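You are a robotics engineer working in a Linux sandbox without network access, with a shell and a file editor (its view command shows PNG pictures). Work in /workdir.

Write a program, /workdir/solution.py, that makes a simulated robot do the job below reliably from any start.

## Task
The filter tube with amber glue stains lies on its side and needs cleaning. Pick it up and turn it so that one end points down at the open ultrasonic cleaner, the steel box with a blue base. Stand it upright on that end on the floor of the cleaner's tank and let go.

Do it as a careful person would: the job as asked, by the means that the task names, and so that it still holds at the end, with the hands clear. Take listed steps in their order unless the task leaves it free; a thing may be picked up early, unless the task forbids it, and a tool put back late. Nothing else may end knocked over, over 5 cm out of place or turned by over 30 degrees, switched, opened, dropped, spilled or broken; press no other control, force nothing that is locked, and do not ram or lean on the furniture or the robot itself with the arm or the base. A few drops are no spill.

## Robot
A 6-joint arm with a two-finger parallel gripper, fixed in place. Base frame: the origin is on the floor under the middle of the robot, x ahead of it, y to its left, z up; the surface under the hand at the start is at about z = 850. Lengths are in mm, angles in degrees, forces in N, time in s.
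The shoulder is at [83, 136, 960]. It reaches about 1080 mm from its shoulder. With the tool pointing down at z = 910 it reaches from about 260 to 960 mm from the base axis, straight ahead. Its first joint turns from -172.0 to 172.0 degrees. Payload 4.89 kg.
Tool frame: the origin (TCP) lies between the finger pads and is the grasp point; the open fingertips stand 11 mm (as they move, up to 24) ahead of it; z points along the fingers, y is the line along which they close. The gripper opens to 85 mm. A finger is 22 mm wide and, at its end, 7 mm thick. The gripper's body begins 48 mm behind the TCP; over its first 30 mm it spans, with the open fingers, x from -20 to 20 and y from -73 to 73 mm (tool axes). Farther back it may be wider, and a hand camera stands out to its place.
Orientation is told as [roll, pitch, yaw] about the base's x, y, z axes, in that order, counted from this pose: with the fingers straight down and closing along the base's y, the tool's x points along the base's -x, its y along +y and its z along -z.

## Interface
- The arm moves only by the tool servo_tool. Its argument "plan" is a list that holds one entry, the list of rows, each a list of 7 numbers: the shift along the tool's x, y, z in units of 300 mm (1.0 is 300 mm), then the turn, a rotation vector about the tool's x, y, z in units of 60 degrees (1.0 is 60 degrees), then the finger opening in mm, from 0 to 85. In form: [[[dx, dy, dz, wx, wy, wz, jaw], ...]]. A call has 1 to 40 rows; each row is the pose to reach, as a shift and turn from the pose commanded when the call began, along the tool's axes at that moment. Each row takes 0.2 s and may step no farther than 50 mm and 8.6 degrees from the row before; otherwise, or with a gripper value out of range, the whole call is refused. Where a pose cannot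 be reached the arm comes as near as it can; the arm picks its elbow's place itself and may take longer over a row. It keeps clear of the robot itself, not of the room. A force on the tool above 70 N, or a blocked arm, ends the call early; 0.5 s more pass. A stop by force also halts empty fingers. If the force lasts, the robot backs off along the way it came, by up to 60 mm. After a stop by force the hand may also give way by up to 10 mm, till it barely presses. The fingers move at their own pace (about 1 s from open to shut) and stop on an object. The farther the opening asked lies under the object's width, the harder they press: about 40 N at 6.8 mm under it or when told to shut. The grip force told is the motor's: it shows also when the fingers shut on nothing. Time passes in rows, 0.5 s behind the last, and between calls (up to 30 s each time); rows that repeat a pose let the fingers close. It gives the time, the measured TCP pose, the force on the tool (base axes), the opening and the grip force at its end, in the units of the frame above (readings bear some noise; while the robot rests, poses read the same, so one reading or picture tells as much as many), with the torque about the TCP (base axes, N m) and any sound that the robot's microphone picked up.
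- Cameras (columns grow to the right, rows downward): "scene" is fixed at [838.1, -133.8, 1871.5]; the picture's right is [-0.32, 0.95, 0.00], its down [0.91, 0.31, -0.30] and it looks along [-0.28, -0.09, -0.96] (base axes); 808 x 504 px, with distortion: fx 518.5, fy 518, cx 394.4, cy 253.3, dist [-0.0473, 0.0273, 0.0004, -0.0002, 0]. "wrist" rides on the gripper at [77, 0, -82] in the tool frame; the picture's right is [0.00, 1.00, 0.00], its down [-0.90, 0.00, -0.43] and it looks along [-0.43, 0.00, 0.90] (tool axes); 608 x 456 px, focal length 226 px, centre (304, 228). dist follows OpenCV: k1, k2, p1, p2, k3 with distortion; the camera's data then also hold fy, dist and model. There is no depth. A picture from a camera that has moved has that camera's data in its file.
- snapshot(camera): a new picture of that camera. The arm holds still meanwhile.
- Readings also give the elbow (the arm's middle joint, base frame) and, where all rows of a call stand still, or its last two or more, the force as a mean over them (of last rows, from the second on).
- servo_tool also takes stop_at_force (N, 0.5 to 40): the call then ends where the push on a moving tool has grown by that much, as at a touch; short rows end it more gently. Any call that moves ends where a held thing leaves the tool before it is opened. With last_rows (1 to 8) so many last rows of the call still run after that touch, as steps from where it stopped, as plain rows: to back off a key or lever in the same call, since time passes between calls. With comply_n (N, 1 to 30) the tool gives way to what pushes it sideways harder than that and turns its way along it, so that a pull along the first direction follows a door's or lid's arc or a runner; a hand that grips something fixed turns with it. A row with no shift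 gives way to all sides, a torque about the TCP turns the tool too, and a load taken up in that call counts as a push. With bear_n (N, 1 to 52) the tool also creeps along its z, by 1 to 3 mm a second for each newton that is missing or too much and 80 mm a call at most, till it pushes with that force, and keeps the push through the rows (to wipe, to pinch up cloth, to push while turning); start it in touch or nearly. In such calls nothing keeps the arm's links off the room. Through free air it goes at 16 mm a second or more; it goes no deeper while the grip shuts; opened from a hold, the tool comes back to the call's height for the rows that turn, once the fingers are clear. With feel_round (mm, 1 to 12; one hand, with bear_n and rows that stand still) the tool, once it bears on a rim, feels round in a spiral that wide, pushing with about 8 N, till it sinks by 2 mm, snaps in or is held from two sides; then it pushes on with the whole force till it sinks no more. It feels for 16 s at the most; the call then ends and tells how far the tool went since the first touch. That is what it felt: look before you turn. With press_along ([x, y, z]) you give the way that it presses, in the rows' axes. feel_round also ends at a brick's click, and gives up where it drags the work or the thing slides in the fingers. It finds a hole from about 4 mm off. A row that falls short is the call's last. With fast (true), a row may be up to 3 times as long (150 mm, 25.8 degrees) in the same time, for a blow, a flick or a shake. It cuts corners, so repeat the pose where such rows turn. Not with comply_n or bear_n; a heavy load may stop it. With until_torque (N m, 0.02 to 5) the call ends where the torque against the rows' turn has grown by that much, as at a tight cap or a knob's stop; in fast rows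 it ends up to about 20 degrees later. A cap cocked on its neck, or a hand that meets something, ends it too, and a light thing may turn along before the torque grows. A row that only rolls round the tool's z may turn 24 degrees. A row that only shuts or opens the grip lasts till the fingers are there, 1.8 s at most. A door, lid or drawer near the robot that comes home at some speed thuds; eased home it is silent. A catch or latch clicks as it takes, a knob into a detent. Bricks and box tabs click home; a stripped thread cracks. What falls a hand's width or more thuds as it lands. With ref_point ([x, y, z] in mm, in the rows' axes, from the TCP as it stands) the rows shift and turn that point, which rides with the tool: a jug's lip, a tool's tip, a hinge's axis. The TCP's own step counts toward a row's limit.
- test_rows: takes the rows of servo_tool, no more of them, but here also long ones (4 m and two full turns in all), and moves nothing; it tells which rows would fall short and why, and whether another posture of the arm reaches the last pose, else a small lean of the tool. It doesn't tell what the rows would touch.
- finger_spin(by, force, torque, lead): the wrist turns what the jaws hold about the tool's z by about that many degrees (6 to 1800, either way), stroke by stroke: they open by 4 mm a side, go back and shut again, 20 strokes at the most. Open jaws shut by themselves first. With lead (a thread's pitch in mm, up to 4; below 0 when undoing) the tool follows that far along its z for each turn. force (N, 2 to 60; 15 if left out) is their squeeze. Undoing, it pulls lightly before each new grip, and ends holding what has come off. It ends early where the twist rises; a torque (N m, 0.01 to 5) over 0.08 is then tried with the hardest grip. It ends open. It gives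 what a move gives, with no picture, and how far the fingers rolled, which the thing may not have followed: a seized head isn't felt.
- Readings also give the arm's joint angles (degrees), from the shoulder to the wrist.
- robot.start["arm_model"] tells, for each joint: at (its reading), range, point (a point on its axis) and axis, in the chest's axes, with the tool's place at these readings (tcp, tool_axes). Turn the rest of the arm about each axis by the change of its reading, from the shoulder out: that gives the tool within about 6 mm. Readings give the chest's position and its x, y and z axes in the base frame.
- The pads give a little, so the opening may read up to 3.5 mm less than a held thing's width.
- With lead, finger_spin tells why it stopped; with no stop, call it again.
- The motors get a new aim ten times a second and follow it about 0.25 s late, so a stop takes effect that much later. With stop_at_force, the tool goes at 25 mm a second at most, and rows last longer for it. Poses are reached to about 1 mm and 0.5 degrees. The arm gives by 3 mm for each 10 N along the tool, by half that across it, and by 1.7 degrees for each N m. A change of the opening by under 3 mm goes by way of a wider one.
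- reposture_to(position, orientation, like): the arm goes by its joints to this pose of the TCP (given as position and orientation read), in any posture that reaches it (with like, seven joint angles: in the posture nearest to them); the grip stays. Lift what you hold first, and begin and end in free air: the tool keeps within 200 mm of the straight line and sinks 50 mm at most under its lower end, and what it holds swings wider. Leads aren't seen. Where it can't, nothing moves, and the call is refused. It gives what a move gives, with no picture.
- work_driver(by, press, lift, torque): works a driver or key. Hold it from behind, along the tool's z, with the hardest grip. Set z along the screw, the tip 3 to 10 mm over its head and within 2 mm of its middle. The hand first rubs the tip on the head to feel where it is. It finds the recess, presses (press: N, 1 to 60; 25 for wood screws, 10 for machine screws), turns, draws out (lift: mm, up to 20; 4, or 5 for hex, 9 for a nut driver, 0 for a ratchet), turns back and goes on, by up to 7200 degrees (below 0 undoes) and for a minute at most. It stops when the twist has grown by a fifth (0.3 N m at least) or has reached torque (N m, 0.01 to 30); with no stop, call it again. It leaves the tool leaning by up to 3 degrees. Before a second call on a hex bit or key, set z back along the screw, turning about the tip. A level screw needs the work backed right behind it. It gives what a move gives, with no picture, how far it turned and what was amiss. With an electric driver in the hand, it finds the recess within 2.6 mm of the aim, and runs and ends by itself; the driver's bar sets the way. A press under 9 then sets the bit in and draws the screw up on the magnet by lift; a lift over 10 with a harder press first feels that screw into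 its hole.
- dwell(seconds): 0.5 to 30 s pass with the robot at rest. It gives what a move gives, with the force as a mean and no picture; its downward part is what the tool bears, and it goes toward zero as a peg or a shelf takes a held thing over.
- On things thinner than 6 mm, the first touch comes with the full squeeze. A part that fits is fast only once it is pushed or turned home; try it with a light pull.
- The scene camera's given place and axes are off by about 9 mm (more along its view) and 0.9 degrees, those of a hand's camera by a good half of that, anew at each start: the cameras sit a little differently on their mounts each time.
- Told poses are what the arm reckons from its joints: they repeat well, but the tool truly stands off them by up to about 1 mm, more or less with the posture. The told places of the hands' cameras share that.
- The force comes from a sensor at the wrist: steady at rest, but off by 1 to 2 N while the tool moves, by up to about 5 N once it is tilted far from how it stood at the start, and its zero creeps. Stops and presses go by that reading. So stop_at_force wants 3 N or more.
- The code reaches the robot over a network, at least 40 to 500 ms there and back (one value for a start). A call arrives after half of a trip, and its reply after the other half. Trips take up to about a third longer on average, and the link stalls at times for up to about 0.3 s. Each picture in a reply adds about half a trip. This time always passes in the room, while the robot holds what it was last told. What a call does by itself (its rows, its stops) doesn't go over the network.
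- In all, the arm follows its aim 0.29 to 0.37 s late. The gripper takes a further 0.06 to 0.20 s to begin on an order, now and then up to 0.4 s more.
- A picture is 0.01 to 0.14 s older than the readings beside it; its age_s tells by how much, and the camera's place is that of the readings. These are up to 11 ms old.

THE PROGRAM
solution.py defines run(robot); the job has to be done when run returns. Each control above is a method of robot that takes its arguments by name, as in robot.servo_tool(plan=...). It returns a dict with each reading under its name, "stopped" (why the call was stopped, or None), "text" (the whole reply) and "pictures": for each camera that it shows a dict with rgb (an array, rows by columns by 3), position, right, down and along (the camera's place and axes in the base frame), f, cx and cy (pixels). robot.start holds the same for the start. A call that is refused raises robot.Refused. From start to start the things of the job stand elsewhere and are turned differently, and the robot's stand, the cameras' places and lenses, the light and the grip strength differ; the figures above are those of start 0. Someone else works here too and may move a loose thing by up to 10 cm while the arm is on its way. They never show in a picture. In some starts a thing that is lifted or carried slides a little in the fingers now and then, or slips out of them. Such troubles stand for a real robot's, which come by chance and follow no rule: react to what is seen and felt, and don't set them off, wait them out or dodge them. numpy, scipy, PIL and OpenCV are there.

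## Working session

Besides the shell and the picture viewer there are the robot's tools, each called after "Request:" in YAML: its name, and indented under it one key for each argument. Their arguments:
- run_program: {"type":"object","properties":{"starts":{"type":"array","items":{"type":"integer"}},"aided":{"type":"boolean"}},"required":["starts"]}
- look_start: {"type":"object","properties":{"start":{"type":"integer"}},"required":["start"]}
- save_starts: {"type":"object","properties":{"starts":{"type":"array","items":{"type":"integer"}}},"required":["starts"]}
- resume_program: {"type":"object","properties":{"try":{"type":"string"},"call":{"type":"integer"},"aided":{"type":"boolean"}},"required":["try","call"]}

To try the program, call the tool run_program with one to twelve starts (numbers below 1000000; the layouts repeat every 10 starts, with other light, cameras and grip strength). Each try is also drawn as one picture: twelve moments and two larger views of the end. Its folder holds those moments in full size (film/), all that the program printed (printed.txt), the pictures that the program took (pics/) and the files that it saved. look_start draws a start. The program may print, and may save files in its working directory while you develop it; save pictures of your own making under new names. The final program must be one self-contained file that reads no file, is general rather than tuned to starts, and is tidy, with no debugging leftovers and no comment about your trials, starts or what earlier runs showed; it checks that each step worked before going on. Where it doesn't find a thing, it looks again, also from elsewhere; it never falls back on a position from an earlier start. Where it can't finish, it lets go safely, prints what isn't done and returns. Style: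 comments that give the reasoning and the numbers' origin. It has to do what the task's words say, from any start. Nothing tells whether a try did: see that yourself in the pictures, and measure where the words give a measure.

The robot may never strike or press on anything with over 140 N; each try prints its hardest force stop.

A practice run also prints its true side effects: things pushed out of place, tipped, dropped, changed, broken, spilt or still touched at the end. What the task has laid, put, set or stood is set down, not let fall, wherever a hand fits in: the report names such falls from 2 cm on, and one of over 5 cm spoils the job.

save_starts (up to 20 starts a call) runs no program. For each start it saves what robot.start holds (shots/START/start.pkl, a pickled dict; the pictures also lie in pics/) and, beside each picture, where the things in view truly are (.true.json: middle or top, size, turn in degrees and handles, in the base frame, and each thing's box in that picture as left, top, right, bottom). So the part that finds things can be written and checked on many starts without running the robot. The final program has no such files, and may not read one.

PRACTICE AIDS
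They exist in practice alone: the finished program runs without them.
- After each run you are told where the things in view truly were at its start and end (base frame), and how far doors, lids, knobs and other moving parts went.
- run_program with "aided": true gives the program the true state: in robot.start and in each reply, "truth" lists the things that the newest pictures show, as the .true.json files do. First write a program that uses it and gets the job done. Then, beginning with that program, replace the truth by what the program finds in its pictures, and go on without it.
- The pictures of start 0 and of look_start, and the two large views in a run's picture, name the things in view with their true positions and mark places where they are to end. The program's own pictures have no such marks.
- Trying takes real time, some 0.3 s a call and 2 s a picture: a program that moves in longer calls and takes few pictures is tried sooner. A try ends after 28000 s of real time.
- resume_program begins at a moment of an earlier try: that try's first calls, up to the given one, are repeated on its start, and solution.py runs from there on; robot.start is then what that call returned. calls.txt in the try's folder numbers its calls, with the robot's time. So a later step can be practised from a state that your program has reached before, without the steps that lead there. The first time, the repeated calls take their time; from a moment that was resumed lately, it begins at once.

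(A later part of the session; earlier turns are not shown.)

View /tmp/sc0.png

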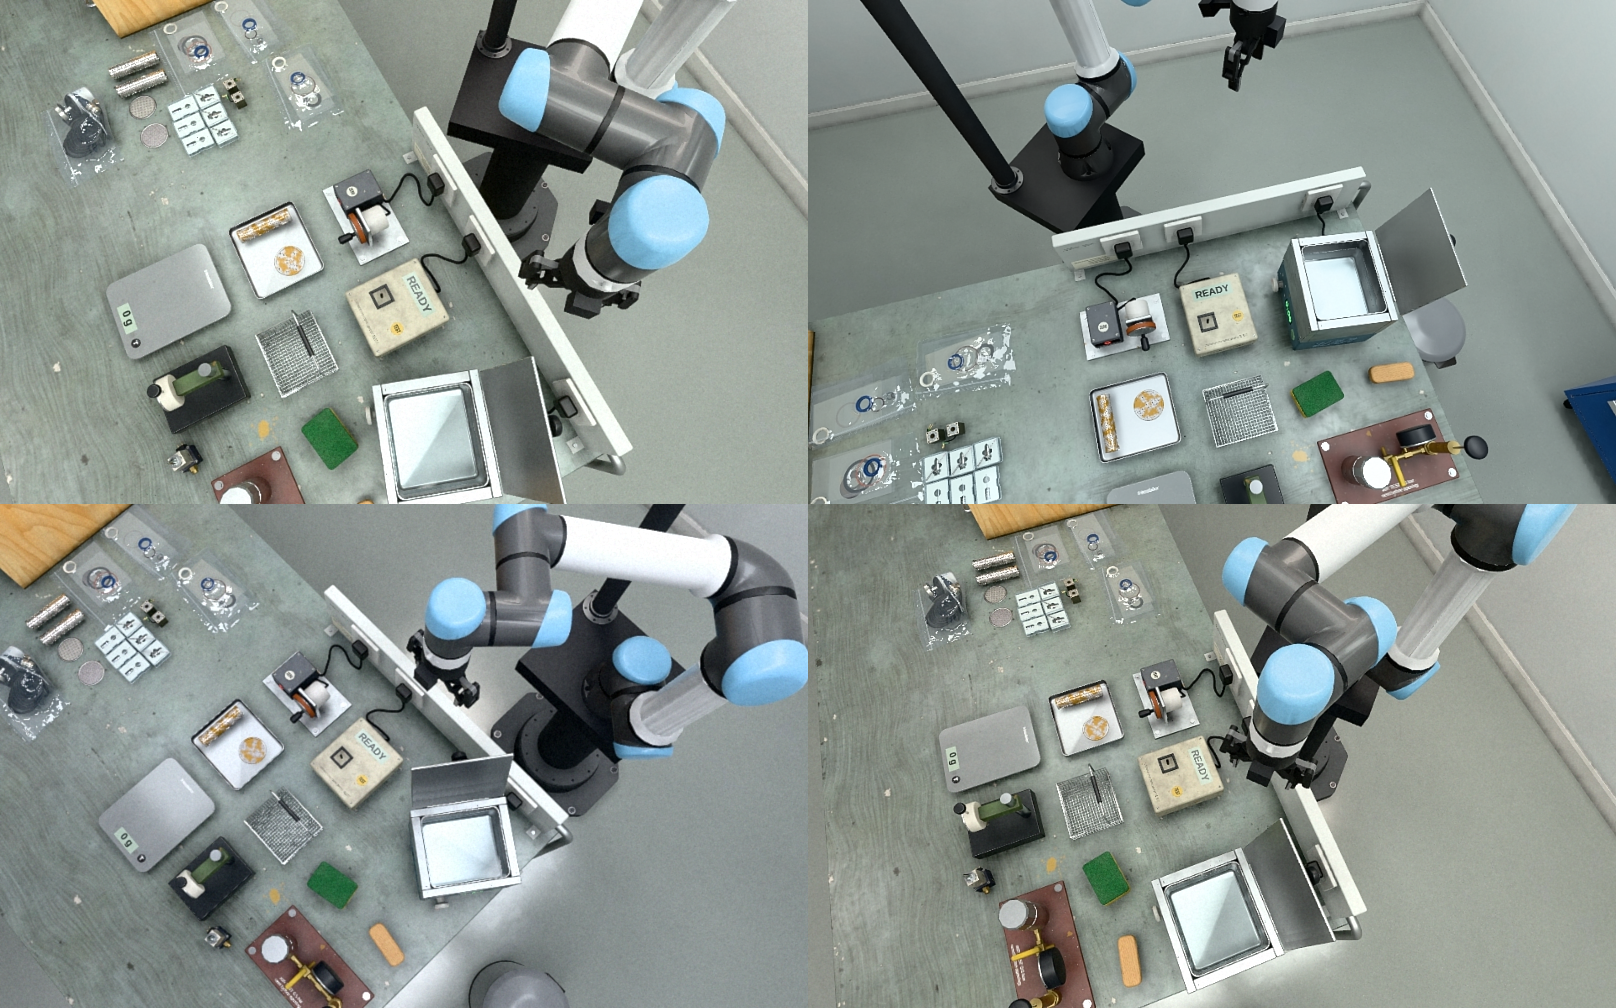

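View /tmp/sc1.png

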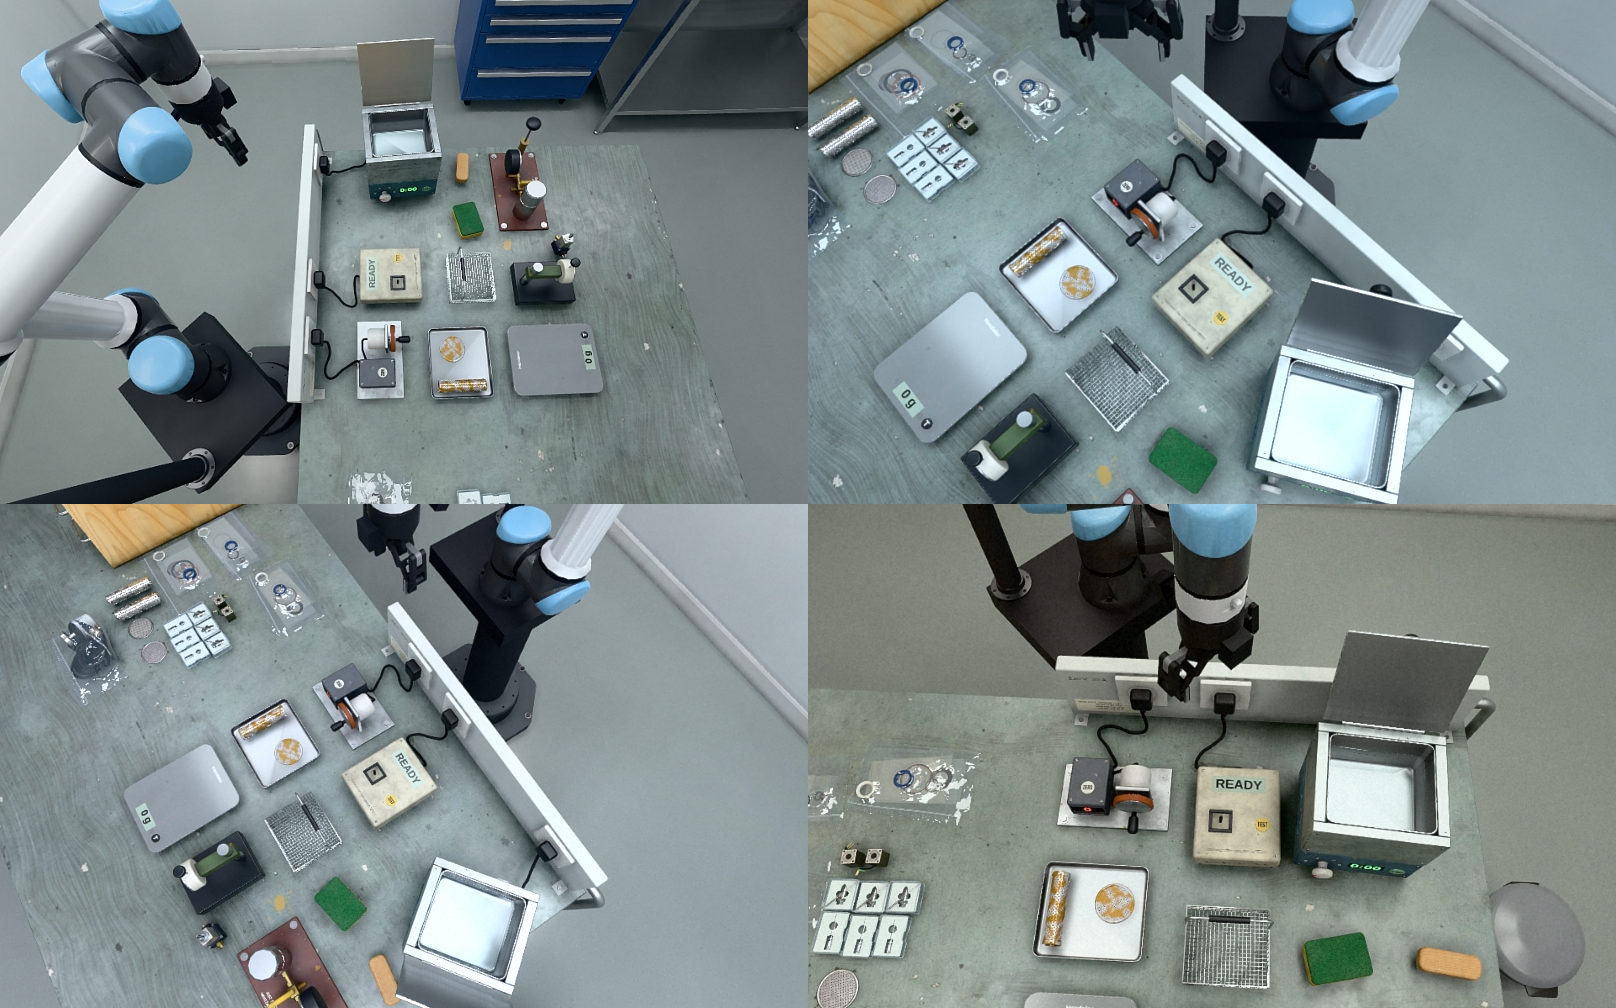

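View /tmp/sc2.png

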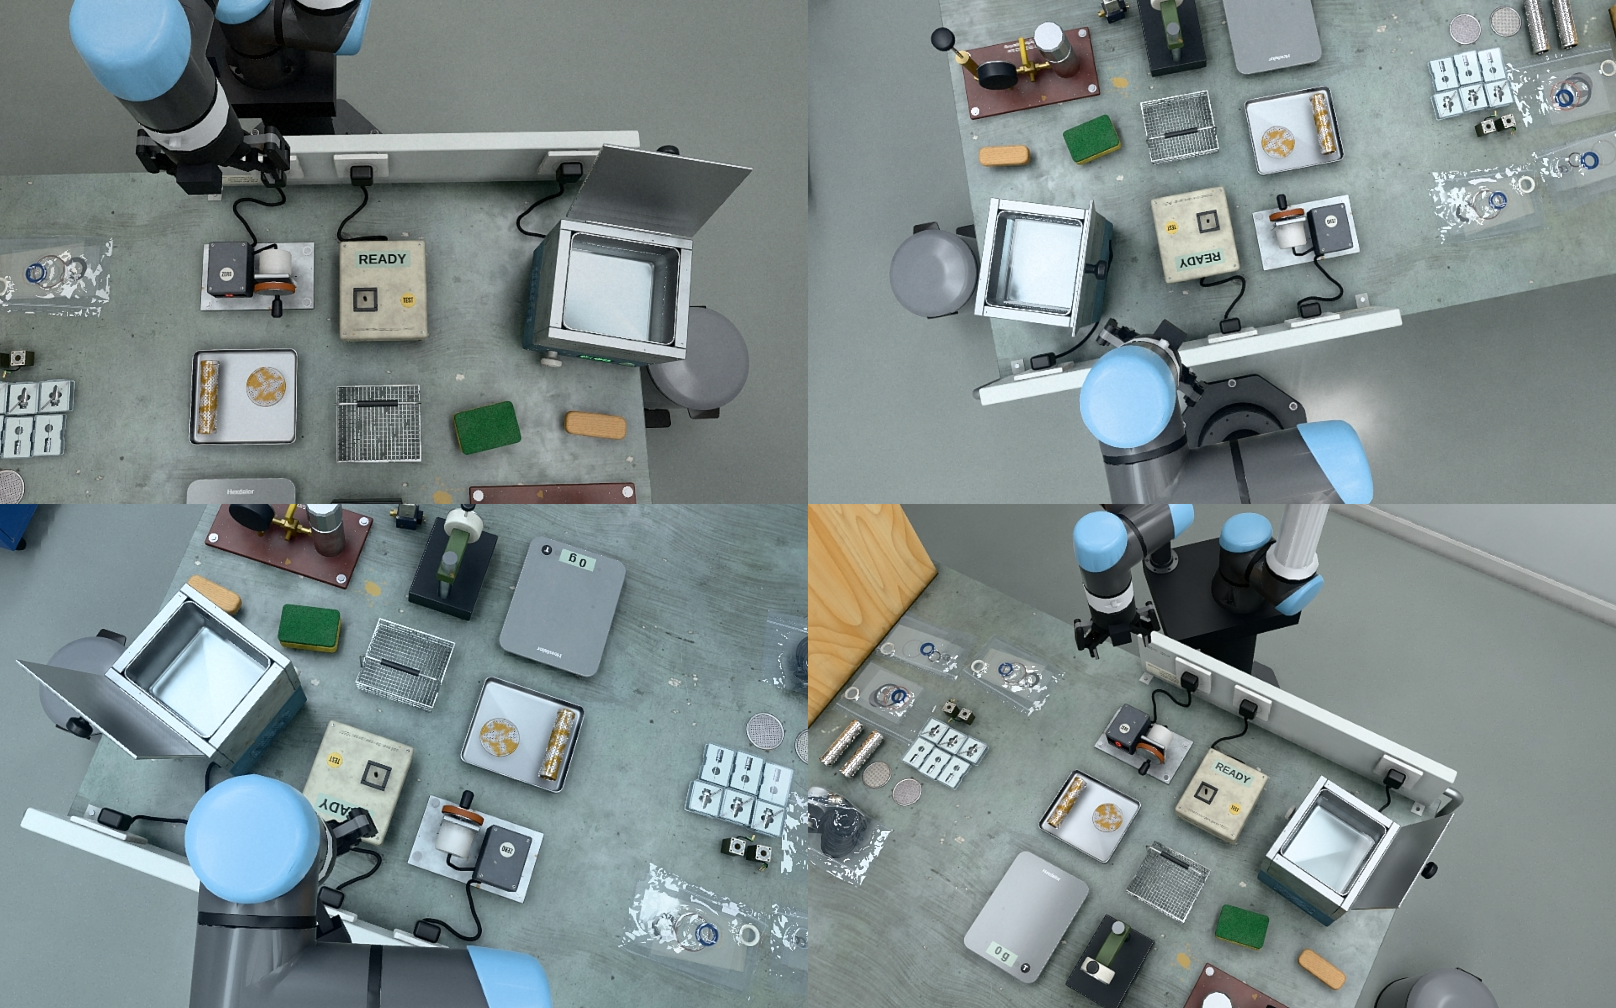

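View /tmp/sc3.png

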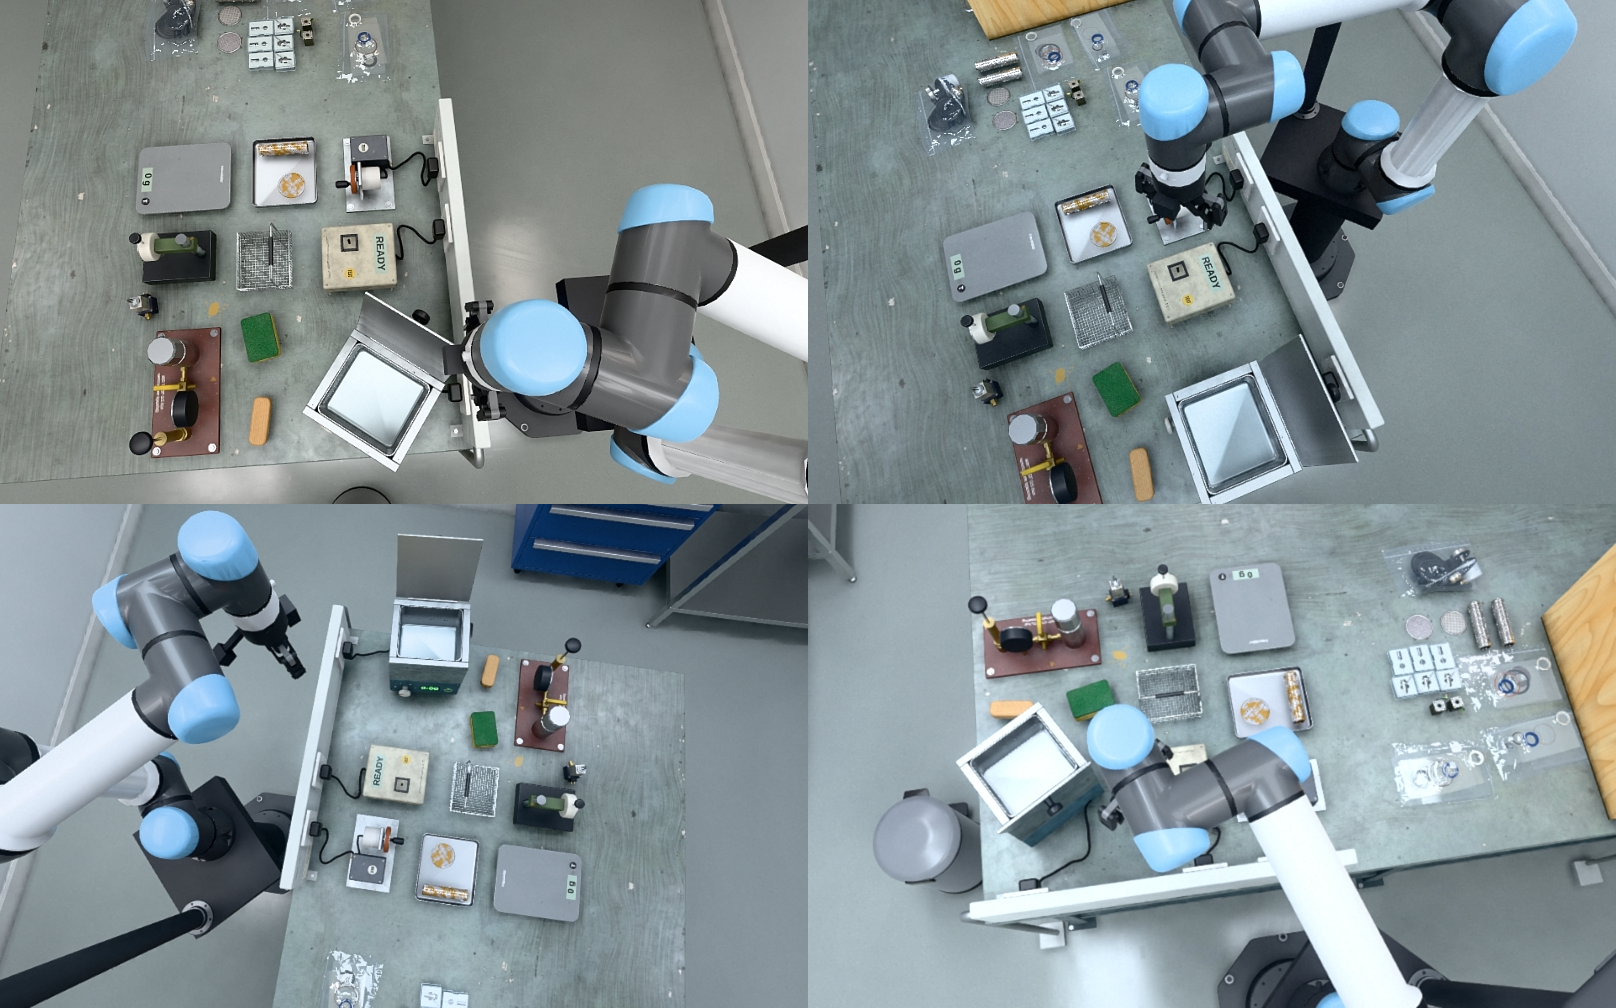

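View /tmp/sc4.png

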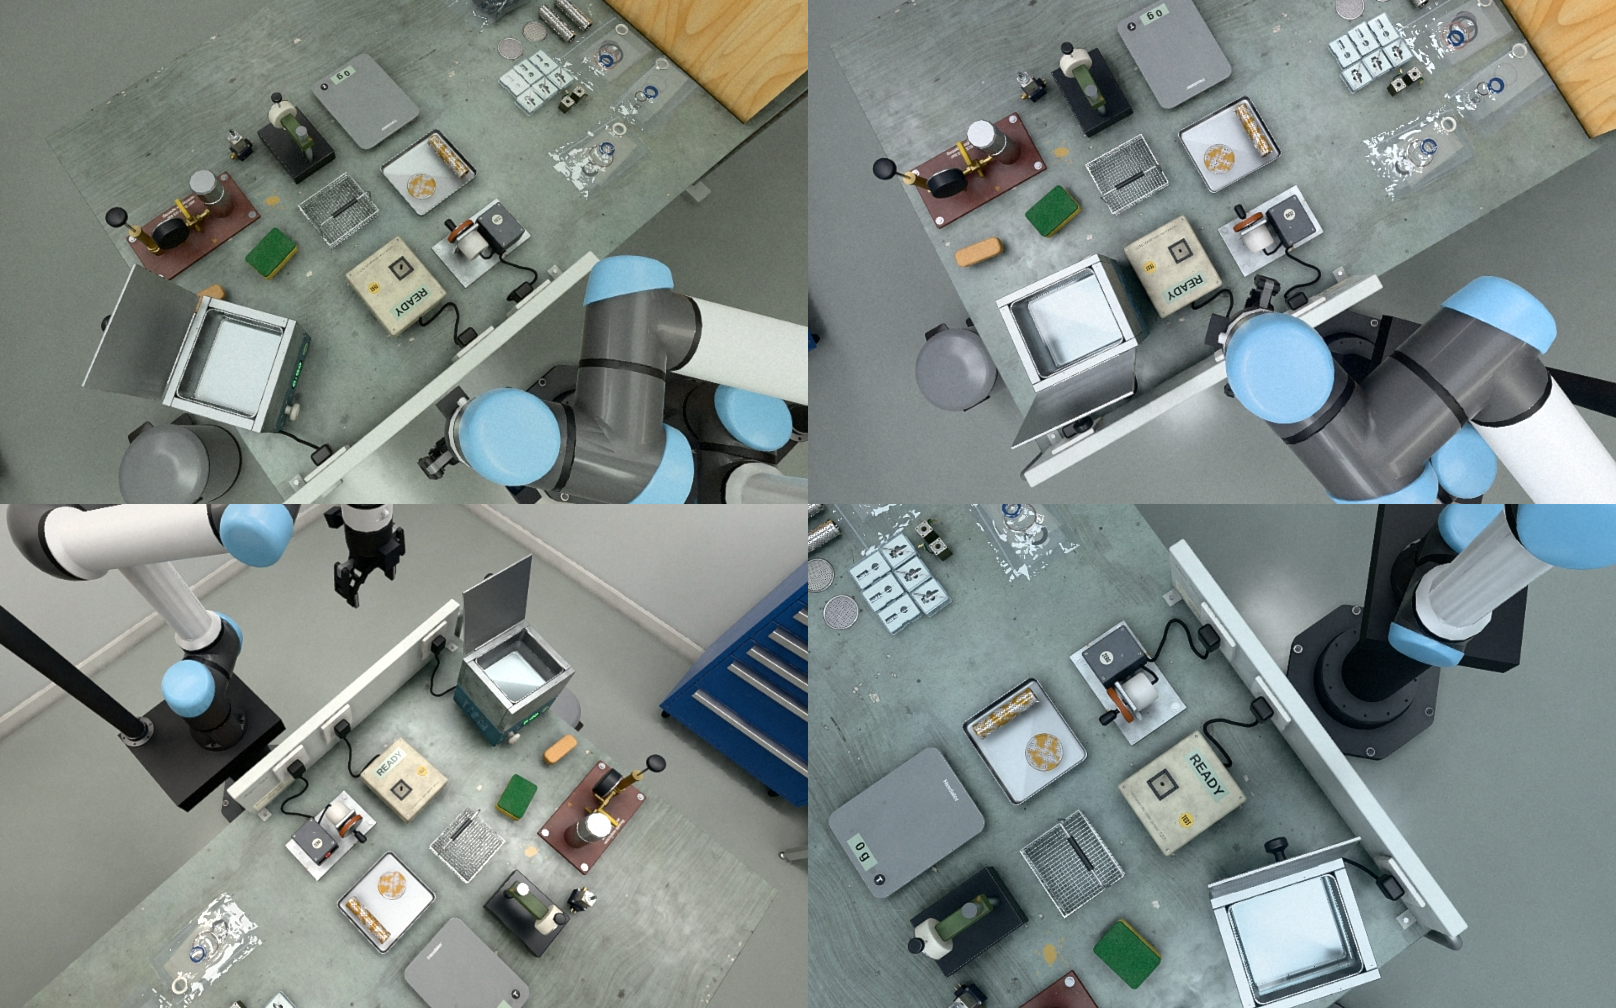

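```bash
cd /workdir; python3 -c "
import json
from PIL import Image
W=Image.new('RGB',(1600,800))
for i,s in enumerate([5,7,8,10,1,4,2,9]):
    im=Image.open(f'shots/{s}/pics/000_scene.png')
    b=[x for x in json.load(open(f'shots/{s}/pics/000_scene.true.json'))['things'] if x['name']=='used filter screen'][0]['box']
    cx,cy=(b[0]+b[2])//2,(b[1]+b[3])//2
    W.paste(im.crop((cx-65,cy-65,cx+65,cy+65)).resize((400,400),Image.BICUBIC),((i%4)*400,(i//4)*400))
W.save('/tmp/z.png')
for s in range(20):
    print(s,[x['name'] for x in json.load(open(f'shots/{s}/pics/000_scene.true.json'))['things']])
"
```

```text
0 ['used filter screen', 'cleaner lid', 'ultrasonic cleaner plug', 'coil tester plug', 'ultrasonic cleaner cord', 'coil tester cord', 'coil test key', 'ultrasonic cleaner', 'coil tester', 'pulse counter plug', 'cleaner timer dial', 'encoder wheel crank']
1 ['used filter screen', 'ultrasonic cleaner plug', 'coil tester plug']
2 ['used filter screen', 'cleaner lid', 'coil tester plug', 'ultrasonic cleaner plug', 'pulse counter plug', 'coil test key', 'coil tester cord', 'coil tester', 'ultrasonic cleaner', 'ultrasonic cleaner cord', 'encoder wheel crank']
3 ['used filter screen', 'cleaner lid', 'ultrasonic cleaner plug', 'coil tester plug', 'coil test key', 'ultrasonic cleaner cord', 'ultrasonic cleaner', 'coil tester', 'coil tester cord', 'pulse counter plug', 'cleaner timer dial', 'encoder wheel crank', 'sponge']
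4 ['used filter screen', 'ultrasonic cleaner plug', 'coil tester plug']
5 ['used filter screen', 'pulse counter plug', 'counter zero key', 'encoder wheel crank', 'coil tester plug', 'pulse counter cord', 'coil tester cord', 'coil tester']
6 ['used filter screen', 'pulse counter plug', 'coil tester plug', 'counter zero key', 'encoder wheel crank', 'pulse counter cord', 'coil tester cord']
7 ['used filter screen', 'coil tester plug', 'pulse counter plug', 'cleaner lid', 'encoder wheel crank', 'coil tester cord', 'coil test key', 'coil tester', 'counter zero key', 'pulse counter cord', 'ultrasonic cleaner', 'cleaner timer dial', 'ultrasonic cleaner cord', 'used strainer disc', 'ultrasonic cleaner plug', 'wire basket']
8 ['used filter screen', 'pulse counter plug', 'encoder wheel crank', 'coil tester plug', 'counter zero key', 'pulse counter cord', 'coil tester cord', 'coil tester', 'coil test key']
9 ['used filter screen', 'cleaner lid', 'coil tester plug', 'ultrasonic cleaner plug', 'pulse counter plug', 'coil tester cord', 'coil test key', 'ultrasonic cleaner', 'ultrasonic cleaner cord', 'coil tester', 'encoder wheel crank', 'pulse counter cord']
10 ['used filter screen', 'coil tester plug', 'pulse counter plug', 'cleaner lid', 'coil tester cord', 'coil test key', 'coil tester', 'encoder wheel crank', 'counter zero key', 'pulse counter cord', 'ultrasonic cleaner plug', 'ultrasonic cleaner', 'ultrasonic cleaner cord', 'cleaner timer dial']
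11 ['used filter screen', 'pulse counter plug', 'counter zero key', 'encoder wheel crank', 'pulse counter cord', 'coil tester plug', 'coil tester cord', 'used strainer disc', 'coil tester', 'steel parts tray', 'coil test key', 'wine-red-ring seal kit']
12 ['used filter screen', 'cleaner lid', 'ultrasonic cleaner plug', 'ultrasonic cleaner', 'ultrasonic cleaner cord', 'coil tester plug', 'cleaner timer dial']
13 ['used filter screen', 'coil tester plug', 'coil test key', 'encoder wheel crank', 'coil tester', 'pulse counter plug', 'coil tester cord', 'counter zero key', 'cleaner lid', 'wire basket', 'pulse counter cord', 'used strainer disc', 'steel parts tray', 'sponge', 'ultrasonic cleaner', 'cleaner timer dial']
14 ['used filter screen', 'ultrasonic cleaner plug', 'coil tester plug', 'cleaner lid', 'cleaner timer dial', 'pulse counter plug', 'coil tester cord', 'coil test key']
15 ['used filter screen', 'cleaner lid', 'coil tester plug', 'coil test key', 'coil tester', 'coil tester cord', 'ultrasonic cleaner plug', 'ultrasonic cleaner', 'ultrasonic cleaner cord', 'encoder wheel crank', 'counter zero key', 'pulse counter cord']
16 ['used filter screen', 'coil tester plug', 'ultrasonic cleaner plug', 'pulse counter plug', 'coil tester cord', 'cleaner timer dial', 'coil test key', 'cleaner start key', 'coil tester']
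17 ['used filter screen', 'cleaner lid', 'coil tester plug', 'pulse counter plug', 'coil tester cord', 'encoder wheel crank', 'coil test key', 'coil tester', 'counter zero key', 'pulse counter cord', 'ultrasonic cleaner']
18 ['used filter screen', 'cleaner lid', 'coil tester plug', 'ultrasonic cleaner plug', 'ultrasonic cleaner cord', 'pulse counter plug', 'coil tester cord', 'coil test key']
19 ['used filter screen', 'pulse counter plug', 'counter zero key', 'pulse counter cord', 'wine-red-ring seal kit', 'encoder wheel crank']
```

View /tmp/z.png

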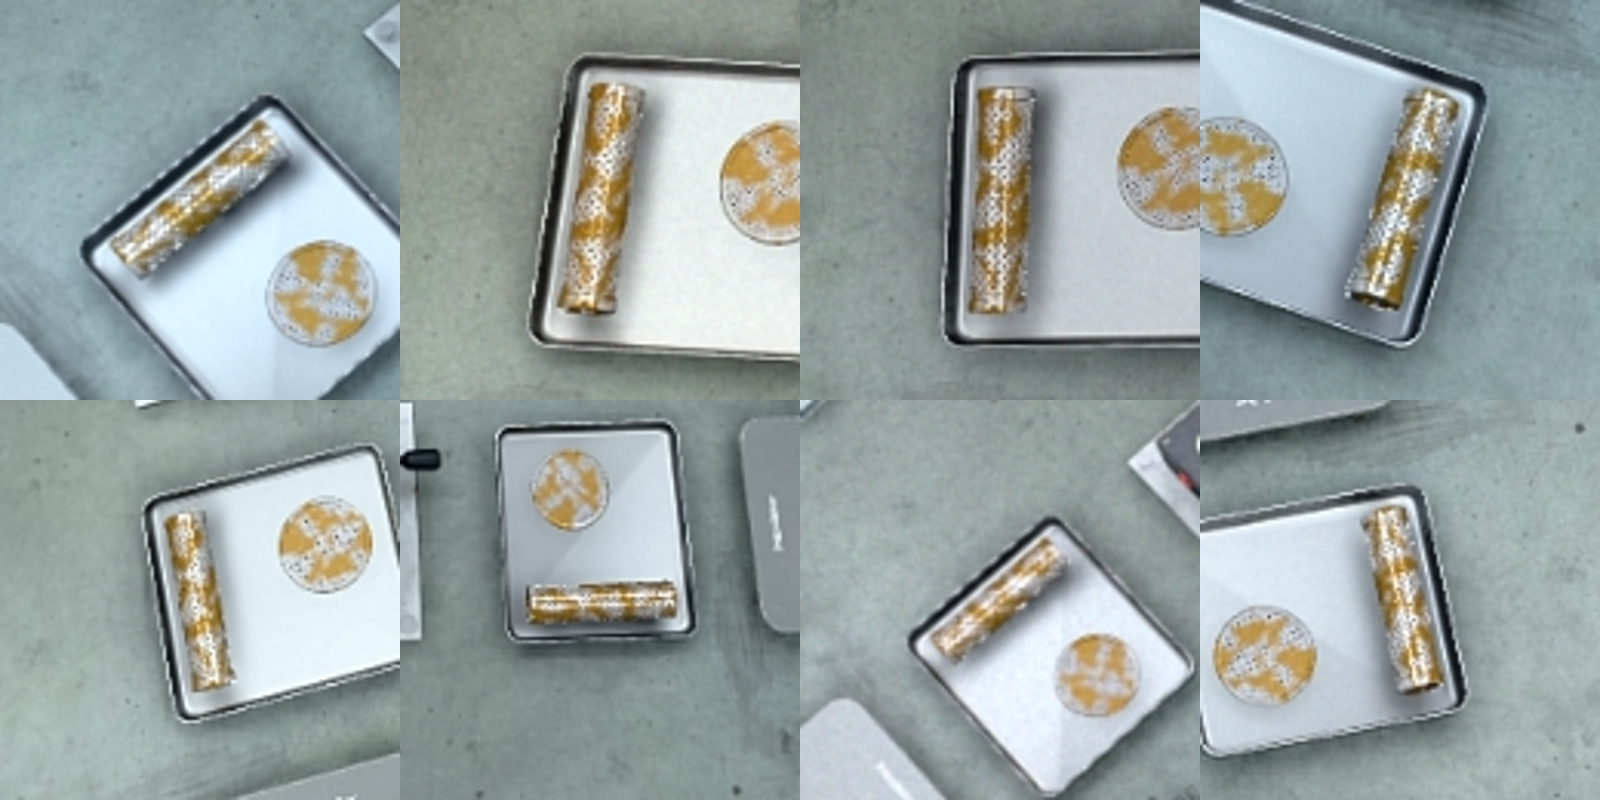

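```bash
cd /workdir; python3 -c "
import json
seen=set()
for s in [13,11,7,16,19,3]:
  for c in ('scene','wrist'):
    for x in json.load(open(f'shots/{s}/pics/000_{c}.true.json'))['things']:
        if s==13 or x['name'] not in seen: print(s,c,x)
        seen.add(x['name'])
"; cat shots/*/pics/000_wrist.json | sed 's/}/}\n/g' ; cat shots/*/pics/000_scene.json | sed 's/}/}\n/g' | cut -c130-
```

```text
13 scene {'name': 'used filter screen', 'centre': [455.0, -542.0, 868.0], 'size': [29.0, 29.0, 114.0], 'yaw': 45.0, 'tilt': 90, 'foot_top_z': [851.0, 885.0], 'box': [253, 189, 303, 216]}
13 scene {'name': 'coil tester plug', 'centre': [387.0, -119.0, 950.0], 'size': [36.0, 40.0, 43.0], 'yaw': 45.0, 'tilt': 90, 'foot_top_z': [930.0, 970.0], 'box': [445, 222, 462, 245]}
13 scene {'name': 'coil test key', 'centre': [580.0, -212.0, 900.0], 'handles': [[580.0, -212.0, 901.0]], 'moves': 'slides', 'axis': [0.0, 0.0, -1.0], 'now': -0.0, 'shut_open': [0.0, 2.0], 'box': [374, 295, 385, 306]}
13 scene {'name': 'encoder wheel crank', 'centre': [420.0, -349.0, 914.0], 'handles': [[438.0, -367.0, 893.0]], 'moves': 'turns', 'axis': [-0.71, 0.71, 0.0], 'pivot': [411.0, -340.0, 916.0], 'now': 0.0, 'shut_open': [0.0, 360.0], 'box': [339, 215, 363, 225]}
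13 scene {'name': 'coil tester', 'centre': [537.0, -226.0, 888.0], 'size': [140.0, 160.0, 77.0], 'yaw': 45.0, 'tilt': 0, 'foot_top_z': [850.0, 927.0], 'box': [338, 242, 427, 326]}
13 scene {'name': 'pulse counter plug', 'centre': [288.0, -218.0, 950.0], 'size': [36.0, 40.0, 43.0], 'yaw': 45.0, 'tilt': 90, 'foot_top_z': [930.0, 970.0], 'box': [421, 168, 437, 191]}
13 scene {'name': 'coil tester cord', 'centre': [423.0, -161.0, 865.0], 'corners': [[395.0, -126.0, 892.0], [416.0, -210.0, 853.0], [480.0, -169.0, 875.0], [478.0, -158.0, 865.0]], 'top_z': 920.0, 'box': [409, 242, 451, 275]}
13 scene {'name': 'counter zero key', 'centre': [344.0, -384.0, 912.0], 'handles': [[344.0, -384.0, 913.0]], 'moves': 'slides', 'axis': [0.0, 0.0, -1.0], 'now': -0.0, 'shut_open': [0.0, 2.0]}
13 scene {'name': 'cleaner lid', 'centre': [709.0, 48.0, 1132.0], 'handles': [[683.0, 73.0, 1174.0]], 'moves': 'turns', 'axis': [-0.7, -0.71, 0.0], 'pivot': [726.0, 31.0, 1047.0], 'now': 105.0, 'shut_open': [0.0, 105.0], 'box': [450, 334, 552, 467]}
13 scene {'name': 'wire basket', 'centre': [679.0, -382.0, 897.0], 'size': [133.0, 116.0, 95.0], 'yaw': 45.0, 'tilt': 0, 'foot_top_z': [850.0, 945.0], 'handles': [[658.0, -361.0, 940.0]], 'box': [256, 272, 325, 351]}
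13 scene {'name': 'pulse counter cord', 'centre': [288.0, -272.0, 867.0], 'corners': [[292.0, -226.0, 907.0], [245.0, -291.0, 857.0], [318.0, -332.0, 875.0], [304.0, -228.0, 866.0]], 'top_z': 920.0, 'box': [397, 172, 427, 202]}
13 scene {'name': 'used strainer disc', 'centre': [508.0, -468.0, 855.0], 'size': [64.0, 64.0, 3.0], 'yaw': 45.0, 'tilt': 0, 'foot_top_z': [854.0, 857.0], 'box': [282, 222, 308, 247]}
13 scene {'name': 'steel parts tray', 'centre': [495.0, -502.0, 859.0], 'size': [170.0, 150.0, 18.0], 'yaw': 45.0, 'tilt': 0, 'foot_top_z': [850.0, 868.0], 'box': [246, 184, 325, 265]}
13 scene {'name': 'sponge', 'centre': [806.0, -269.0, 866.0], 'corners': [[805.0, -215.0, 853.0], [757.0, -290.0, 853.0], [807.0, -323.0, 853.0], [856.0, -247.0, 879.0]], 'top_z': 882.0, 'box': [284, 362, 333, 418]}
13 scene {'name': 'ultrasonic cleaner', 'centre': [788.0, -30.0, 947.0], 'size': [190.0, 170.0, 194.0], 'yaw': 46.0, 'tilt': 0, 'foot_top_z': [850.0, 1044.0], 'box': [357, 359, 495, 512]}
13 scene {'name': 'cleaner timer dial', 'centre': [822.0, -136.0, 892.0], 'handles': [[825.0, -139.0, 892.0]], 'moves': 'turns', 'axis': [-0.71, 0.7, 0.0], 'pivot': [812.0, -127.0, 892.0], 'now': 0.0, 'shut_open': [0.0, 180.0], 'box': [356, 417, 367, 434]}
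13 wrist {'name': 'used filter screen', 'centre': [455.0, -542.0, 868.0], 'size': [29.0, 29.0, 114.0], 'yaw': 45.0, 'tilt': 90, 'foot_top_z': [851.0, 885.0], 'box': [88, 94, 143, 164]}
13 wrist {'name': 'coil tester plug', 'centre': [387.0, -119.0, 950.0], 'size': [36.0, 40.0, 43.0], 'yaw': 45.0, 'tilt': 90, 'foot_top_z': [930.0, 970.0], 'box': [392, 49, 436, 94]}
13 wrist {'name': 'coil test key', 'centre': [580.0, -212.0, 900.0], 'handles': [[580.0, -212.0, 901.0]], 'moves': 'slides', 'axis': [0.0, 0.0, -1.0], 'now': -0.0, 'shut_open': [0.0, 2.0], 'box': [318, 205, 332, 219]}
13 wrist {'name': 'encoder wheel crank', 'centre': [420.0, -349.0, 914.0], 'handles': [[438.0, -367.0, 893.0]], 'moves': 'turns', 'axis': [-0.71, 0.71, 0.0], 'pivot': [411.0, -340.0, 916.0], 'now': 0.0, 'shut_open': [0.0, 360.0], 'box': [201, 77, 248, 128]}
13 wrist {'name': 'coil tester', 'centre': [537.0, -226.0, 888.0], 'size': [140.0, 160.0, 77.0], 'yaw': 45.0, 'tilt': 0, 'foot_top_z': [850.0, 927.0], 'box': [253, 114, 382, 243]}
13 wrist {'name': 'pulse counter plug', 'centre': [288.0, -218.0, 950.0], 'size': [36.0, 40.0, 43.0], 'yaw': 45.0, 'tilt': 90, 'foot_top_z': [930.0, 970.0]}
13 wrist {'name': 'coil tester cord', 'centre': [423.0, -161.0, 865.0], 'corners': [[395.0, -126.0, 892.0], [416.0, -210.0, 853.0], [480.0, -169.0, 875.0], [478.0, -158.0, 865.0]], 'top_z': 920.0, 'box': [326, 78, 395, 149]}
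13 wrist {'name': 'counter zero key', 'centre': [344.0, -384.0, 912.0], 'handles': [[344.0, -384.0, 913.0]], 'moves': 'slides', 'axis': [0.0, 0.0, -1.0], 'now': -0.0, 'shut_open': [0.0, 2.0], 'box': [176, 17, 196, 41]}
13 wrist {'name': 'cleaner lid', 'centre': [709.0, 48.0, 1132.0], 'handles': [[683.0, 73.0, 1174.0]], 'moves': 'turns', 'axis': [-0.7, -0.71, 0.0], 'pivot': [726.0, 31.0, 1047.0], 'now': 105.0, 'shut_open': [0.0, 105.0], 'box': [478, 319, 528, 355]}
13 wrist {'name': 'wire basket', 'centre': [679.0, -382.0, 897.0], 'size': [133.0, 116.0, 95.0], 'yaw': 45.0, 'tilt': 0, 'foot_top_z': [850.0, 945.0], 'handles': [[658.0, -361.0, 940.0]], 'box': [189, 211, 280, 292]}
13 wrist {'name': 'pulse counter cord', 'centre': [288.0, -272.0, 867.0], 'corners': [[292.0, -226.0, 907.0], [245.0, -291.0, 857.0], [318.0, -332.0, 875.0], [304.0, -228.0, 866.0]], 'top_z': 920.0, 'box': [237, 0, 320, 26]}
13 wrist {'name': 'used strainer disc', 'centre': [508.0, -468.0, 855.0], 'size': [64.0, 64.0, 3.0], 'yaw': 45.0, 'tilt': 0, 'foot_top_z': [854.0, 857.0], 'box': [155, 144, 194, 182]}
13 wrist {'name': 'steel parts tray', 'centre': [495.0, -502.0, 859.0], 'size': [170.0, 150.0, 18.0], 'yaw': 45.0, 'tilt': 0, 'foot_top_z': [850.0, 868.0], 'box': [80, 79, 217, 218]}
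13 wrist {'name': 'sponge', 'centre': [806.0, -269.0, 866.0], 'corners': [[805.0, -215.0, 853.0], [757.0, -290.0, 853.0], [807.0, -323.0, 853.0], [856.0, -247.0, 879.0]], 'top_z': 882.0, 'box': [269, 279, 319, 322]}
13 wrist {'name': 'ultrasonic cleaner', 'centre': [788.0, -30.0, 947.0], 'size': [190.0, 170.0, 194.0], 'yaw': 46.0, 'tilt': 0, 'foot_top_z': [850.0, 1044.0], 'box': [346, 243, 502, 415]}
13 wrist {'name': 'cleaner timer dial', 'centre': [822.0, -136.0, 892.0], 'handles': [[825.0, -139.0, 892.0]], 'moves': 'turns', 'axis': [-0.71, 0.7, 0.0], 'pivot': [812.0, -127.0, 892.0], 'now': 0.0, 'shut_open': [0.0, 180.0]}
11 scene {'name': 'wine-red-ring seal kit', 'centre': [176.0, -601.0, 859.0], 'size': [219.0, 152.0, 18.0], 'yaw': 45.0, 'tilt': 0, 'foot_top_z': [850.0, 868.0], 'box': [152, 130, 255, 211]}
7 scene {'name': 'ultrasonic cleaner cord', 'centre': [695.0, 78.0, 866.0], 'corners': [[731.0, 141.0, 907.0], [677.0, -23.0, 880.0], [682.0, -20.0, 876.0], [739.0, 137.0, 873.0]], 'top_z': 920.0}
7 scene {'name': 'ultrasonic cleaner plug', 'centre': [727.0, 150.0, 950.0], 'size': [36.0, 40.0, 43.0], 'yaw': 45.0, 'tilt': 90, 'foot_top_z': [930.0, 970.0]}
16 scene {'name': 'cleaner start key', 'centre': [647.0, 540.0, 894.0], 'handles': [[646.0, 539.0, 894.0]], 'moves': 'slides', 'axis': [0.8, 0.6, 0.0], 'now': -0.0, 'shut_open': [0.0, 2.0], 'box': [303, 343, 308, 355]}
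{"position": [526.2, 43.7, 1246.9], "right": [0.0001, 1.0, 0.0019], "down": [0.902, -0.0009, 0.4317], "along": [0.4317, 0.0017, -0.902], "f": 226.0, "cx": 304.0, "cy": 228.0, "age_s": 0.126}
{"position": [383.9, 115.7, 1316.7], "right": [0.0009, 1.0, 0.0001], "down": [0.9017, -0.0009, 0.4324], "along": [0.4324, -0.0003, -0.9017], "f": 226.0, "cx": 304.0, "cy": 228.0, "age_s": 0.029}
{"position": [463.1, -107.2, 1291.1], "right": [0.0002, 1.0, -0.0008], "down": [0.9034, 0.0002, 0.4288], "along": [0.4288, -0.0008, -0.9034], "f": 226.0, "cx": 304.0, "cy": 228.0, "age_s": 0.03}
{"position": [301.2, -356.4, 1247.7], "right": [0.0004, 1.0, -0.0007], "down": [0.9031, -0.0001, 0.4292], "along": [0.4292, -0.0008, -0.9032], "f": 226.0, "cx": 304.0, "cy": 228.0, "age_s": 0.042}
{"position": [396.4, -25.8, 1337.3], "right": [-0.0007, 1.0, -0.0017], "down": [0.9027, 0.0013, 0.4303], "along": [0.4303, -0.0013, -0.9027], "f": 226.0, "cx": 304.0, "cy": 228.0, "age_s": 0.035}
{"position": [437.7, -245.2, 1252.8], "right": [-0.0013, 1.0, -0.0013], "down": [0.9023, 0.0018, 0.431], "along": [0.431, -0.0006, -0.9023], "f": 226.0, "cx": 304.0, "cy": 228.0, "age_s": 0.019}
{"position": [428.8, 69.0, 1329.0], "right": [0.0007, 1.0, -0.003], "down": [0.9025, 0.0007, 0.4306], "along": [0.4306, -0.003, -0.9025], "f": 226.0, "cx": 304.0, "cy": 228.0, "age_s": 0.044}
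{"position": [476.4, -83.7, 1289.2], "right": [-0.0008, 1.0, 0.0008], "down": [0.9026, 0.0004, 0.4305], "along": [0.4305, 0.0011, -0.9026], "f": 226.0, "cx": 304.0, "cy": 228.0, "age_s": 0.038}
{"position": [289.1, 425.0, 1277.3], "right": [-0.0022, 1.0, 0.0014], "down": [0.903, 0.0015, 0.4295], "along": [0.4295, 0.0022, -0.903], "f": 226.0, "cx": 304.0, "cy": 228.0, "age_s": 0.076}
{"position": [426.3, -126.5, 1311.5], "right": [0.0008, 1.0, -0.0019], "down": [0.9028, 0.0001, 0.4302], "along": [0.4302, -0.0022, -0.9028], "f": 226.0, "cx": 304.0, "cy": 228.0, "age_s": 0.033}
{"position": [245.0, 348.4, 1332.0], "right": [-0.0001, 1.0, 0.0003], "down": [0.9033, -0.0002, 0.429], "along": [0.429, 0.0003, -0.9033], "f": 226.0, "cx": 304.0, "cy": 228.0, "age_s": 0.039}
{"position": [483.6, 14.7, 1275.3], "right": [0.0006, 1.0, -0.001], "down": [0.9032, -0.0001, 0.4293], "along": [0.4293, -0.0012, -0.9032], "f": 226.0, "cx": 304.0, "cy": 228.0, "age_s": 0.04}
{"position": [403.9, -211.3, 1321.1], "right": [-0.0005, 1.0, -0.0025], "down": [0.9027, 0.0015, 0.4304], "along": [0.4304, -0.002, -0.9027], "f": 226.0, "cx": 304.0, "cy": 228.0, "age_s": 0.112}
{"position": [481.1, -54.5, 1241.9], "right": [-0.0004, 1.0, -0.0015], "down": [0.9033, 0.0011, 0.429], "along": [0.429, -0.0012, -0.9033], "f": 226.0, "cx": 304.0, "cy": 228.0, "age_s": 0.025}
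{"position": [381.5, 123.5, 1338.7], "right": [0.0003, 1.0, -0.0004], "down": [0.9033, -0.0001, 0.4289], "along": [0.4289, -0.0005, -0.9033], "f": 226.0, "cx": 304.0, "cy": 228.0, "age_s": 0.026}
{"position": [283.9, -308.8, 1337.3], "right": [0.0, 1.0, 0.0021], "down": [0.9027, -0.0008, 0.4304], "along": [0.4304, 0.0019, -0.9027], "f": 226.0, "cx": 304.0, "cy": 228.0, "age_s": 0.036}
{"position": [405.7, 103.3, 1329.1], "right": [0.001, 1.0, 0.0004], "down": [0.9026, -0.001, 0.4307], "along": [0.4307, -0.0, -0.9026], "f": 226.0, "cx": 304.0, "cy": 228.0, "age_s": 0.051}
{"position": [460.0, -163.0, 1247.7], "right": [0.0005, 1.0, -0.0002], "down": [0.9025, -0.0003, 0.4307], "along": [0.4307, -0.0003, -0.9025], "f": 226.0, "cx": 304.0, "cy": 228.0, "age_s": 0.071}
{"position": [394.1, 57.9, 1331.4], "right": [-0.0008, 1.0, -0.0021], "down": [0.9026, 0.0016, 0.4306], "along": [0.4306, -0.0015, -0.9026], "f": 226.0, "cx": 304.0, "cy": 228.0, "age_s": 0.051}
{"position": [181.5, 397.8, 1274.7], "right": [-0.0006, 1.0, 0.0006], "down": [0.9023, 0.0003, 0.431], "along": [0.431, 0.0008, -0.9023], "f": 226.0, "cx": 304.0, "cy": 228.0, "age_s": 0.043}
943, -0.9554], "f": 518.5, "cx": 394.4, "cy": 253.3, "fy": 518.0, "dist": [-0.0473, 0.0273, 0.0004, -0.0002, 0], "model": "radial", "age_s": 0.13}
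, -0.9235], "f": 459.0, "cx": 394.4, "cy": 253.3, "fy": 458.6, "dist": [-0.0473, 0.0273, 0.0004, -0.0002, 0], "model": "radial", "age_s": 0.022}
0863, -0.9804], "f": 654.1, "cx": 394.4, "cy": 253.3, "fy": 653.5, "dist": [-0.0473, 0.0273, 0.0004, -0.0002, 0], "model": "radial", "age_s": 0.113}
12, -0.9192], "f": 654.1, "cx": 394.4, "cy": 253.3, "fy": 653.5, "dist": [-0.0473, 0.0273, 0.0004, -0.0002, 0], "model": "radial", "age_s": 0.079}
 -0.9699], "f": 494.2, "cx": 394.4, "cy": 253.3, "fy": 493.8, "dist": [-0.0473, 0.0273, 0.0004, -0.0002, 0], "model": "radial", "age_s": 0.091}
04, -0.9381], "f": 463.7, "cx": 394.4, "cy": 253.3, "fy": 463.2, "dist": [-0.0473, 0.0273, 0.0004, -0.0002, 0], "model": "radial", "age_s": 0.096}
487, -0.9823], "f": 395.6, "cx": 394.4, "cy": 253.3, "fy": 395.3, "dist": [-0.0473, 0.0273, 0.0004, -0.0002, 0], "model": "radial", "age_s": 0.039}
7, -0.9532], "f": 654.1, "cx": 394.4, "cy": 253.3, "fy": 653.5, "dist": [-0.0473, 0.0273, 0.0004, -0.0002, 0], "model": "radial", "age_s": 0.05}
876, -0.9521], "f": 530.4, "cx": 394.4, "cy": 253.3, "fy": 529.9, "dist": [-0.0473, 0.0273, 0.0004, -0.0002, 0], "model": "radial", "age_s": 0.091}
584, -0.9982], "f": 501.7, "cx": 394.4, "cy": 253.3, "fy": 501.3, "dist": [-0.0473, 0.0273, 0.0004, -0.0002, 0], "model": "radial", "age_s": 0.02}
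, -0.9309], "f": 439.4, "cx": 394.4, "cy": 253.3, "fy": 439.1, "dist": [-0.0473, 0.0273, 0.0004, -0.0002, 0], "model": "radial", "age_s": 0.024}
136, -0.9933], "f": 654.1, "cx": 394.4, "cy": 253.3, "fy": 653.5, "dist": [-0.0473, 0.0273, 0.0004, -0.0002, 0], "model": "radial", "age_s": 0.083}
6, -0.9682], "f": 654.1, "cx": 394.4, "cy": 253.3, "fy": 653.5, "dist": [-0.0473, 0.0273, 0.0004, -0.0002, 0], "model": "radial", "age_s": 0.119}
, -0.9282], "f": 460.9, "cx": 394.4, "cy": 253.3, "fy": 460.5, "dist": [-0.0473, 0.0273, 0.0004, -0.0002, 0], "model": "radial", "age_s": 0.11}
6, -0.9293], "f": 400.9, "cx": 394.4, "cy": 253.3, "fy": 400.5, "dist": [-0.0473, 0.0273, 0.0004, -0.0002, 0], "model": "radial", "age_s": 0.029}
073, -0.929], "f": 600.3, "cx": 394.4, "cy": 253.3, "fy": 599.7, "dist": [-0.0473, 0.0273, 0.0004, -0.0002, 0], "model": "radial", "age_s": 0.058}
, -0.9468], "f": 496.3, "cx": 394.4, "cy": 253.3, "fy": 495.9, "dist": [-0.0473, 0.0273, 0.0004, -0.0002, 0], "model": "radial", "age_s": 0.051}
88, -0.9109], "f": 598.0, "cx": 394.4, "cy": 253.3, "fy": 597.5, "dist": [-0.0473, 0.0273, 0.0004, -0.0002, 0], "model": "radial", "age_s": 0.097}
 -0.9746], "f": 649.5, "cx": 394.4, "cy": 253.3, "fy": 648.9, "dist": [-0.0473, 0.0273, 0.0004, -0.0002, 0], "model": "radial", "age_s": 0.097}
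, -0.9981], "f": 567.5, "cx": 394.4, "cy": 253.3, "fy": 567.0, "dist": [-0.0473, 0.0273, 0.0004, -0.0002, 0], "model": "radial", "age_s": 0.028}
```

Request:
look_start:
  start: 7

```text
clock: 0.0
position: [536.3, -163.2, 1166.6]
orientation: [0.0, -0.1, -0.1]
ft_force: [0.0, 0.0, 0.0]
torque: [0.0, 0.0, 0.0]
width: 85.1
grip_force: 0.1
joint angles: [-34.4, -0.9, 0.0, 87.4, 86.6, 90.0, -34.3]
elbow: [59.0, 8.9, 1384.9]
chest position: [-0.0, 0.1, 960.0]
chest axes: [[1.0, -0.0002, 0.0], [0.0002, 1.0, 0.0], [0.0, 0.0, 1.0]]
pictures: runs/002_start7/pics/000_scene.png, runs/002_start7/pics/000_wrist.png
```

View /workdir/runs/002_start7/pics/000_scene.png

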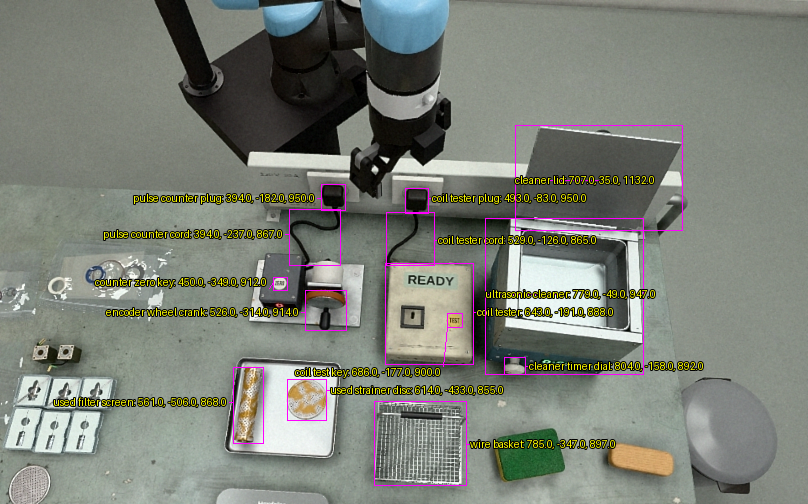

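```bash
cd /workdir; python3 -c "
import json
from PIL import Image
W=Image.new('RGB',(1600,1200))
for i,(s,c) in enumerate([(7,(570,250)),(10,(190,190)),(4,(400,130)),(18,(510,150))]):
    im=Image.open(f'shots/{s}/pics/000_scene.png')
    cx,cy=c
    W.paste(im.crop((cx-170,cy-128,cx+170,cy+127)).resize((800,600),Image.BICUBIC),((i%2)*800,(i//2)*600))
W.save('/tmp/z.png')
"
```

```text
(no output)
```

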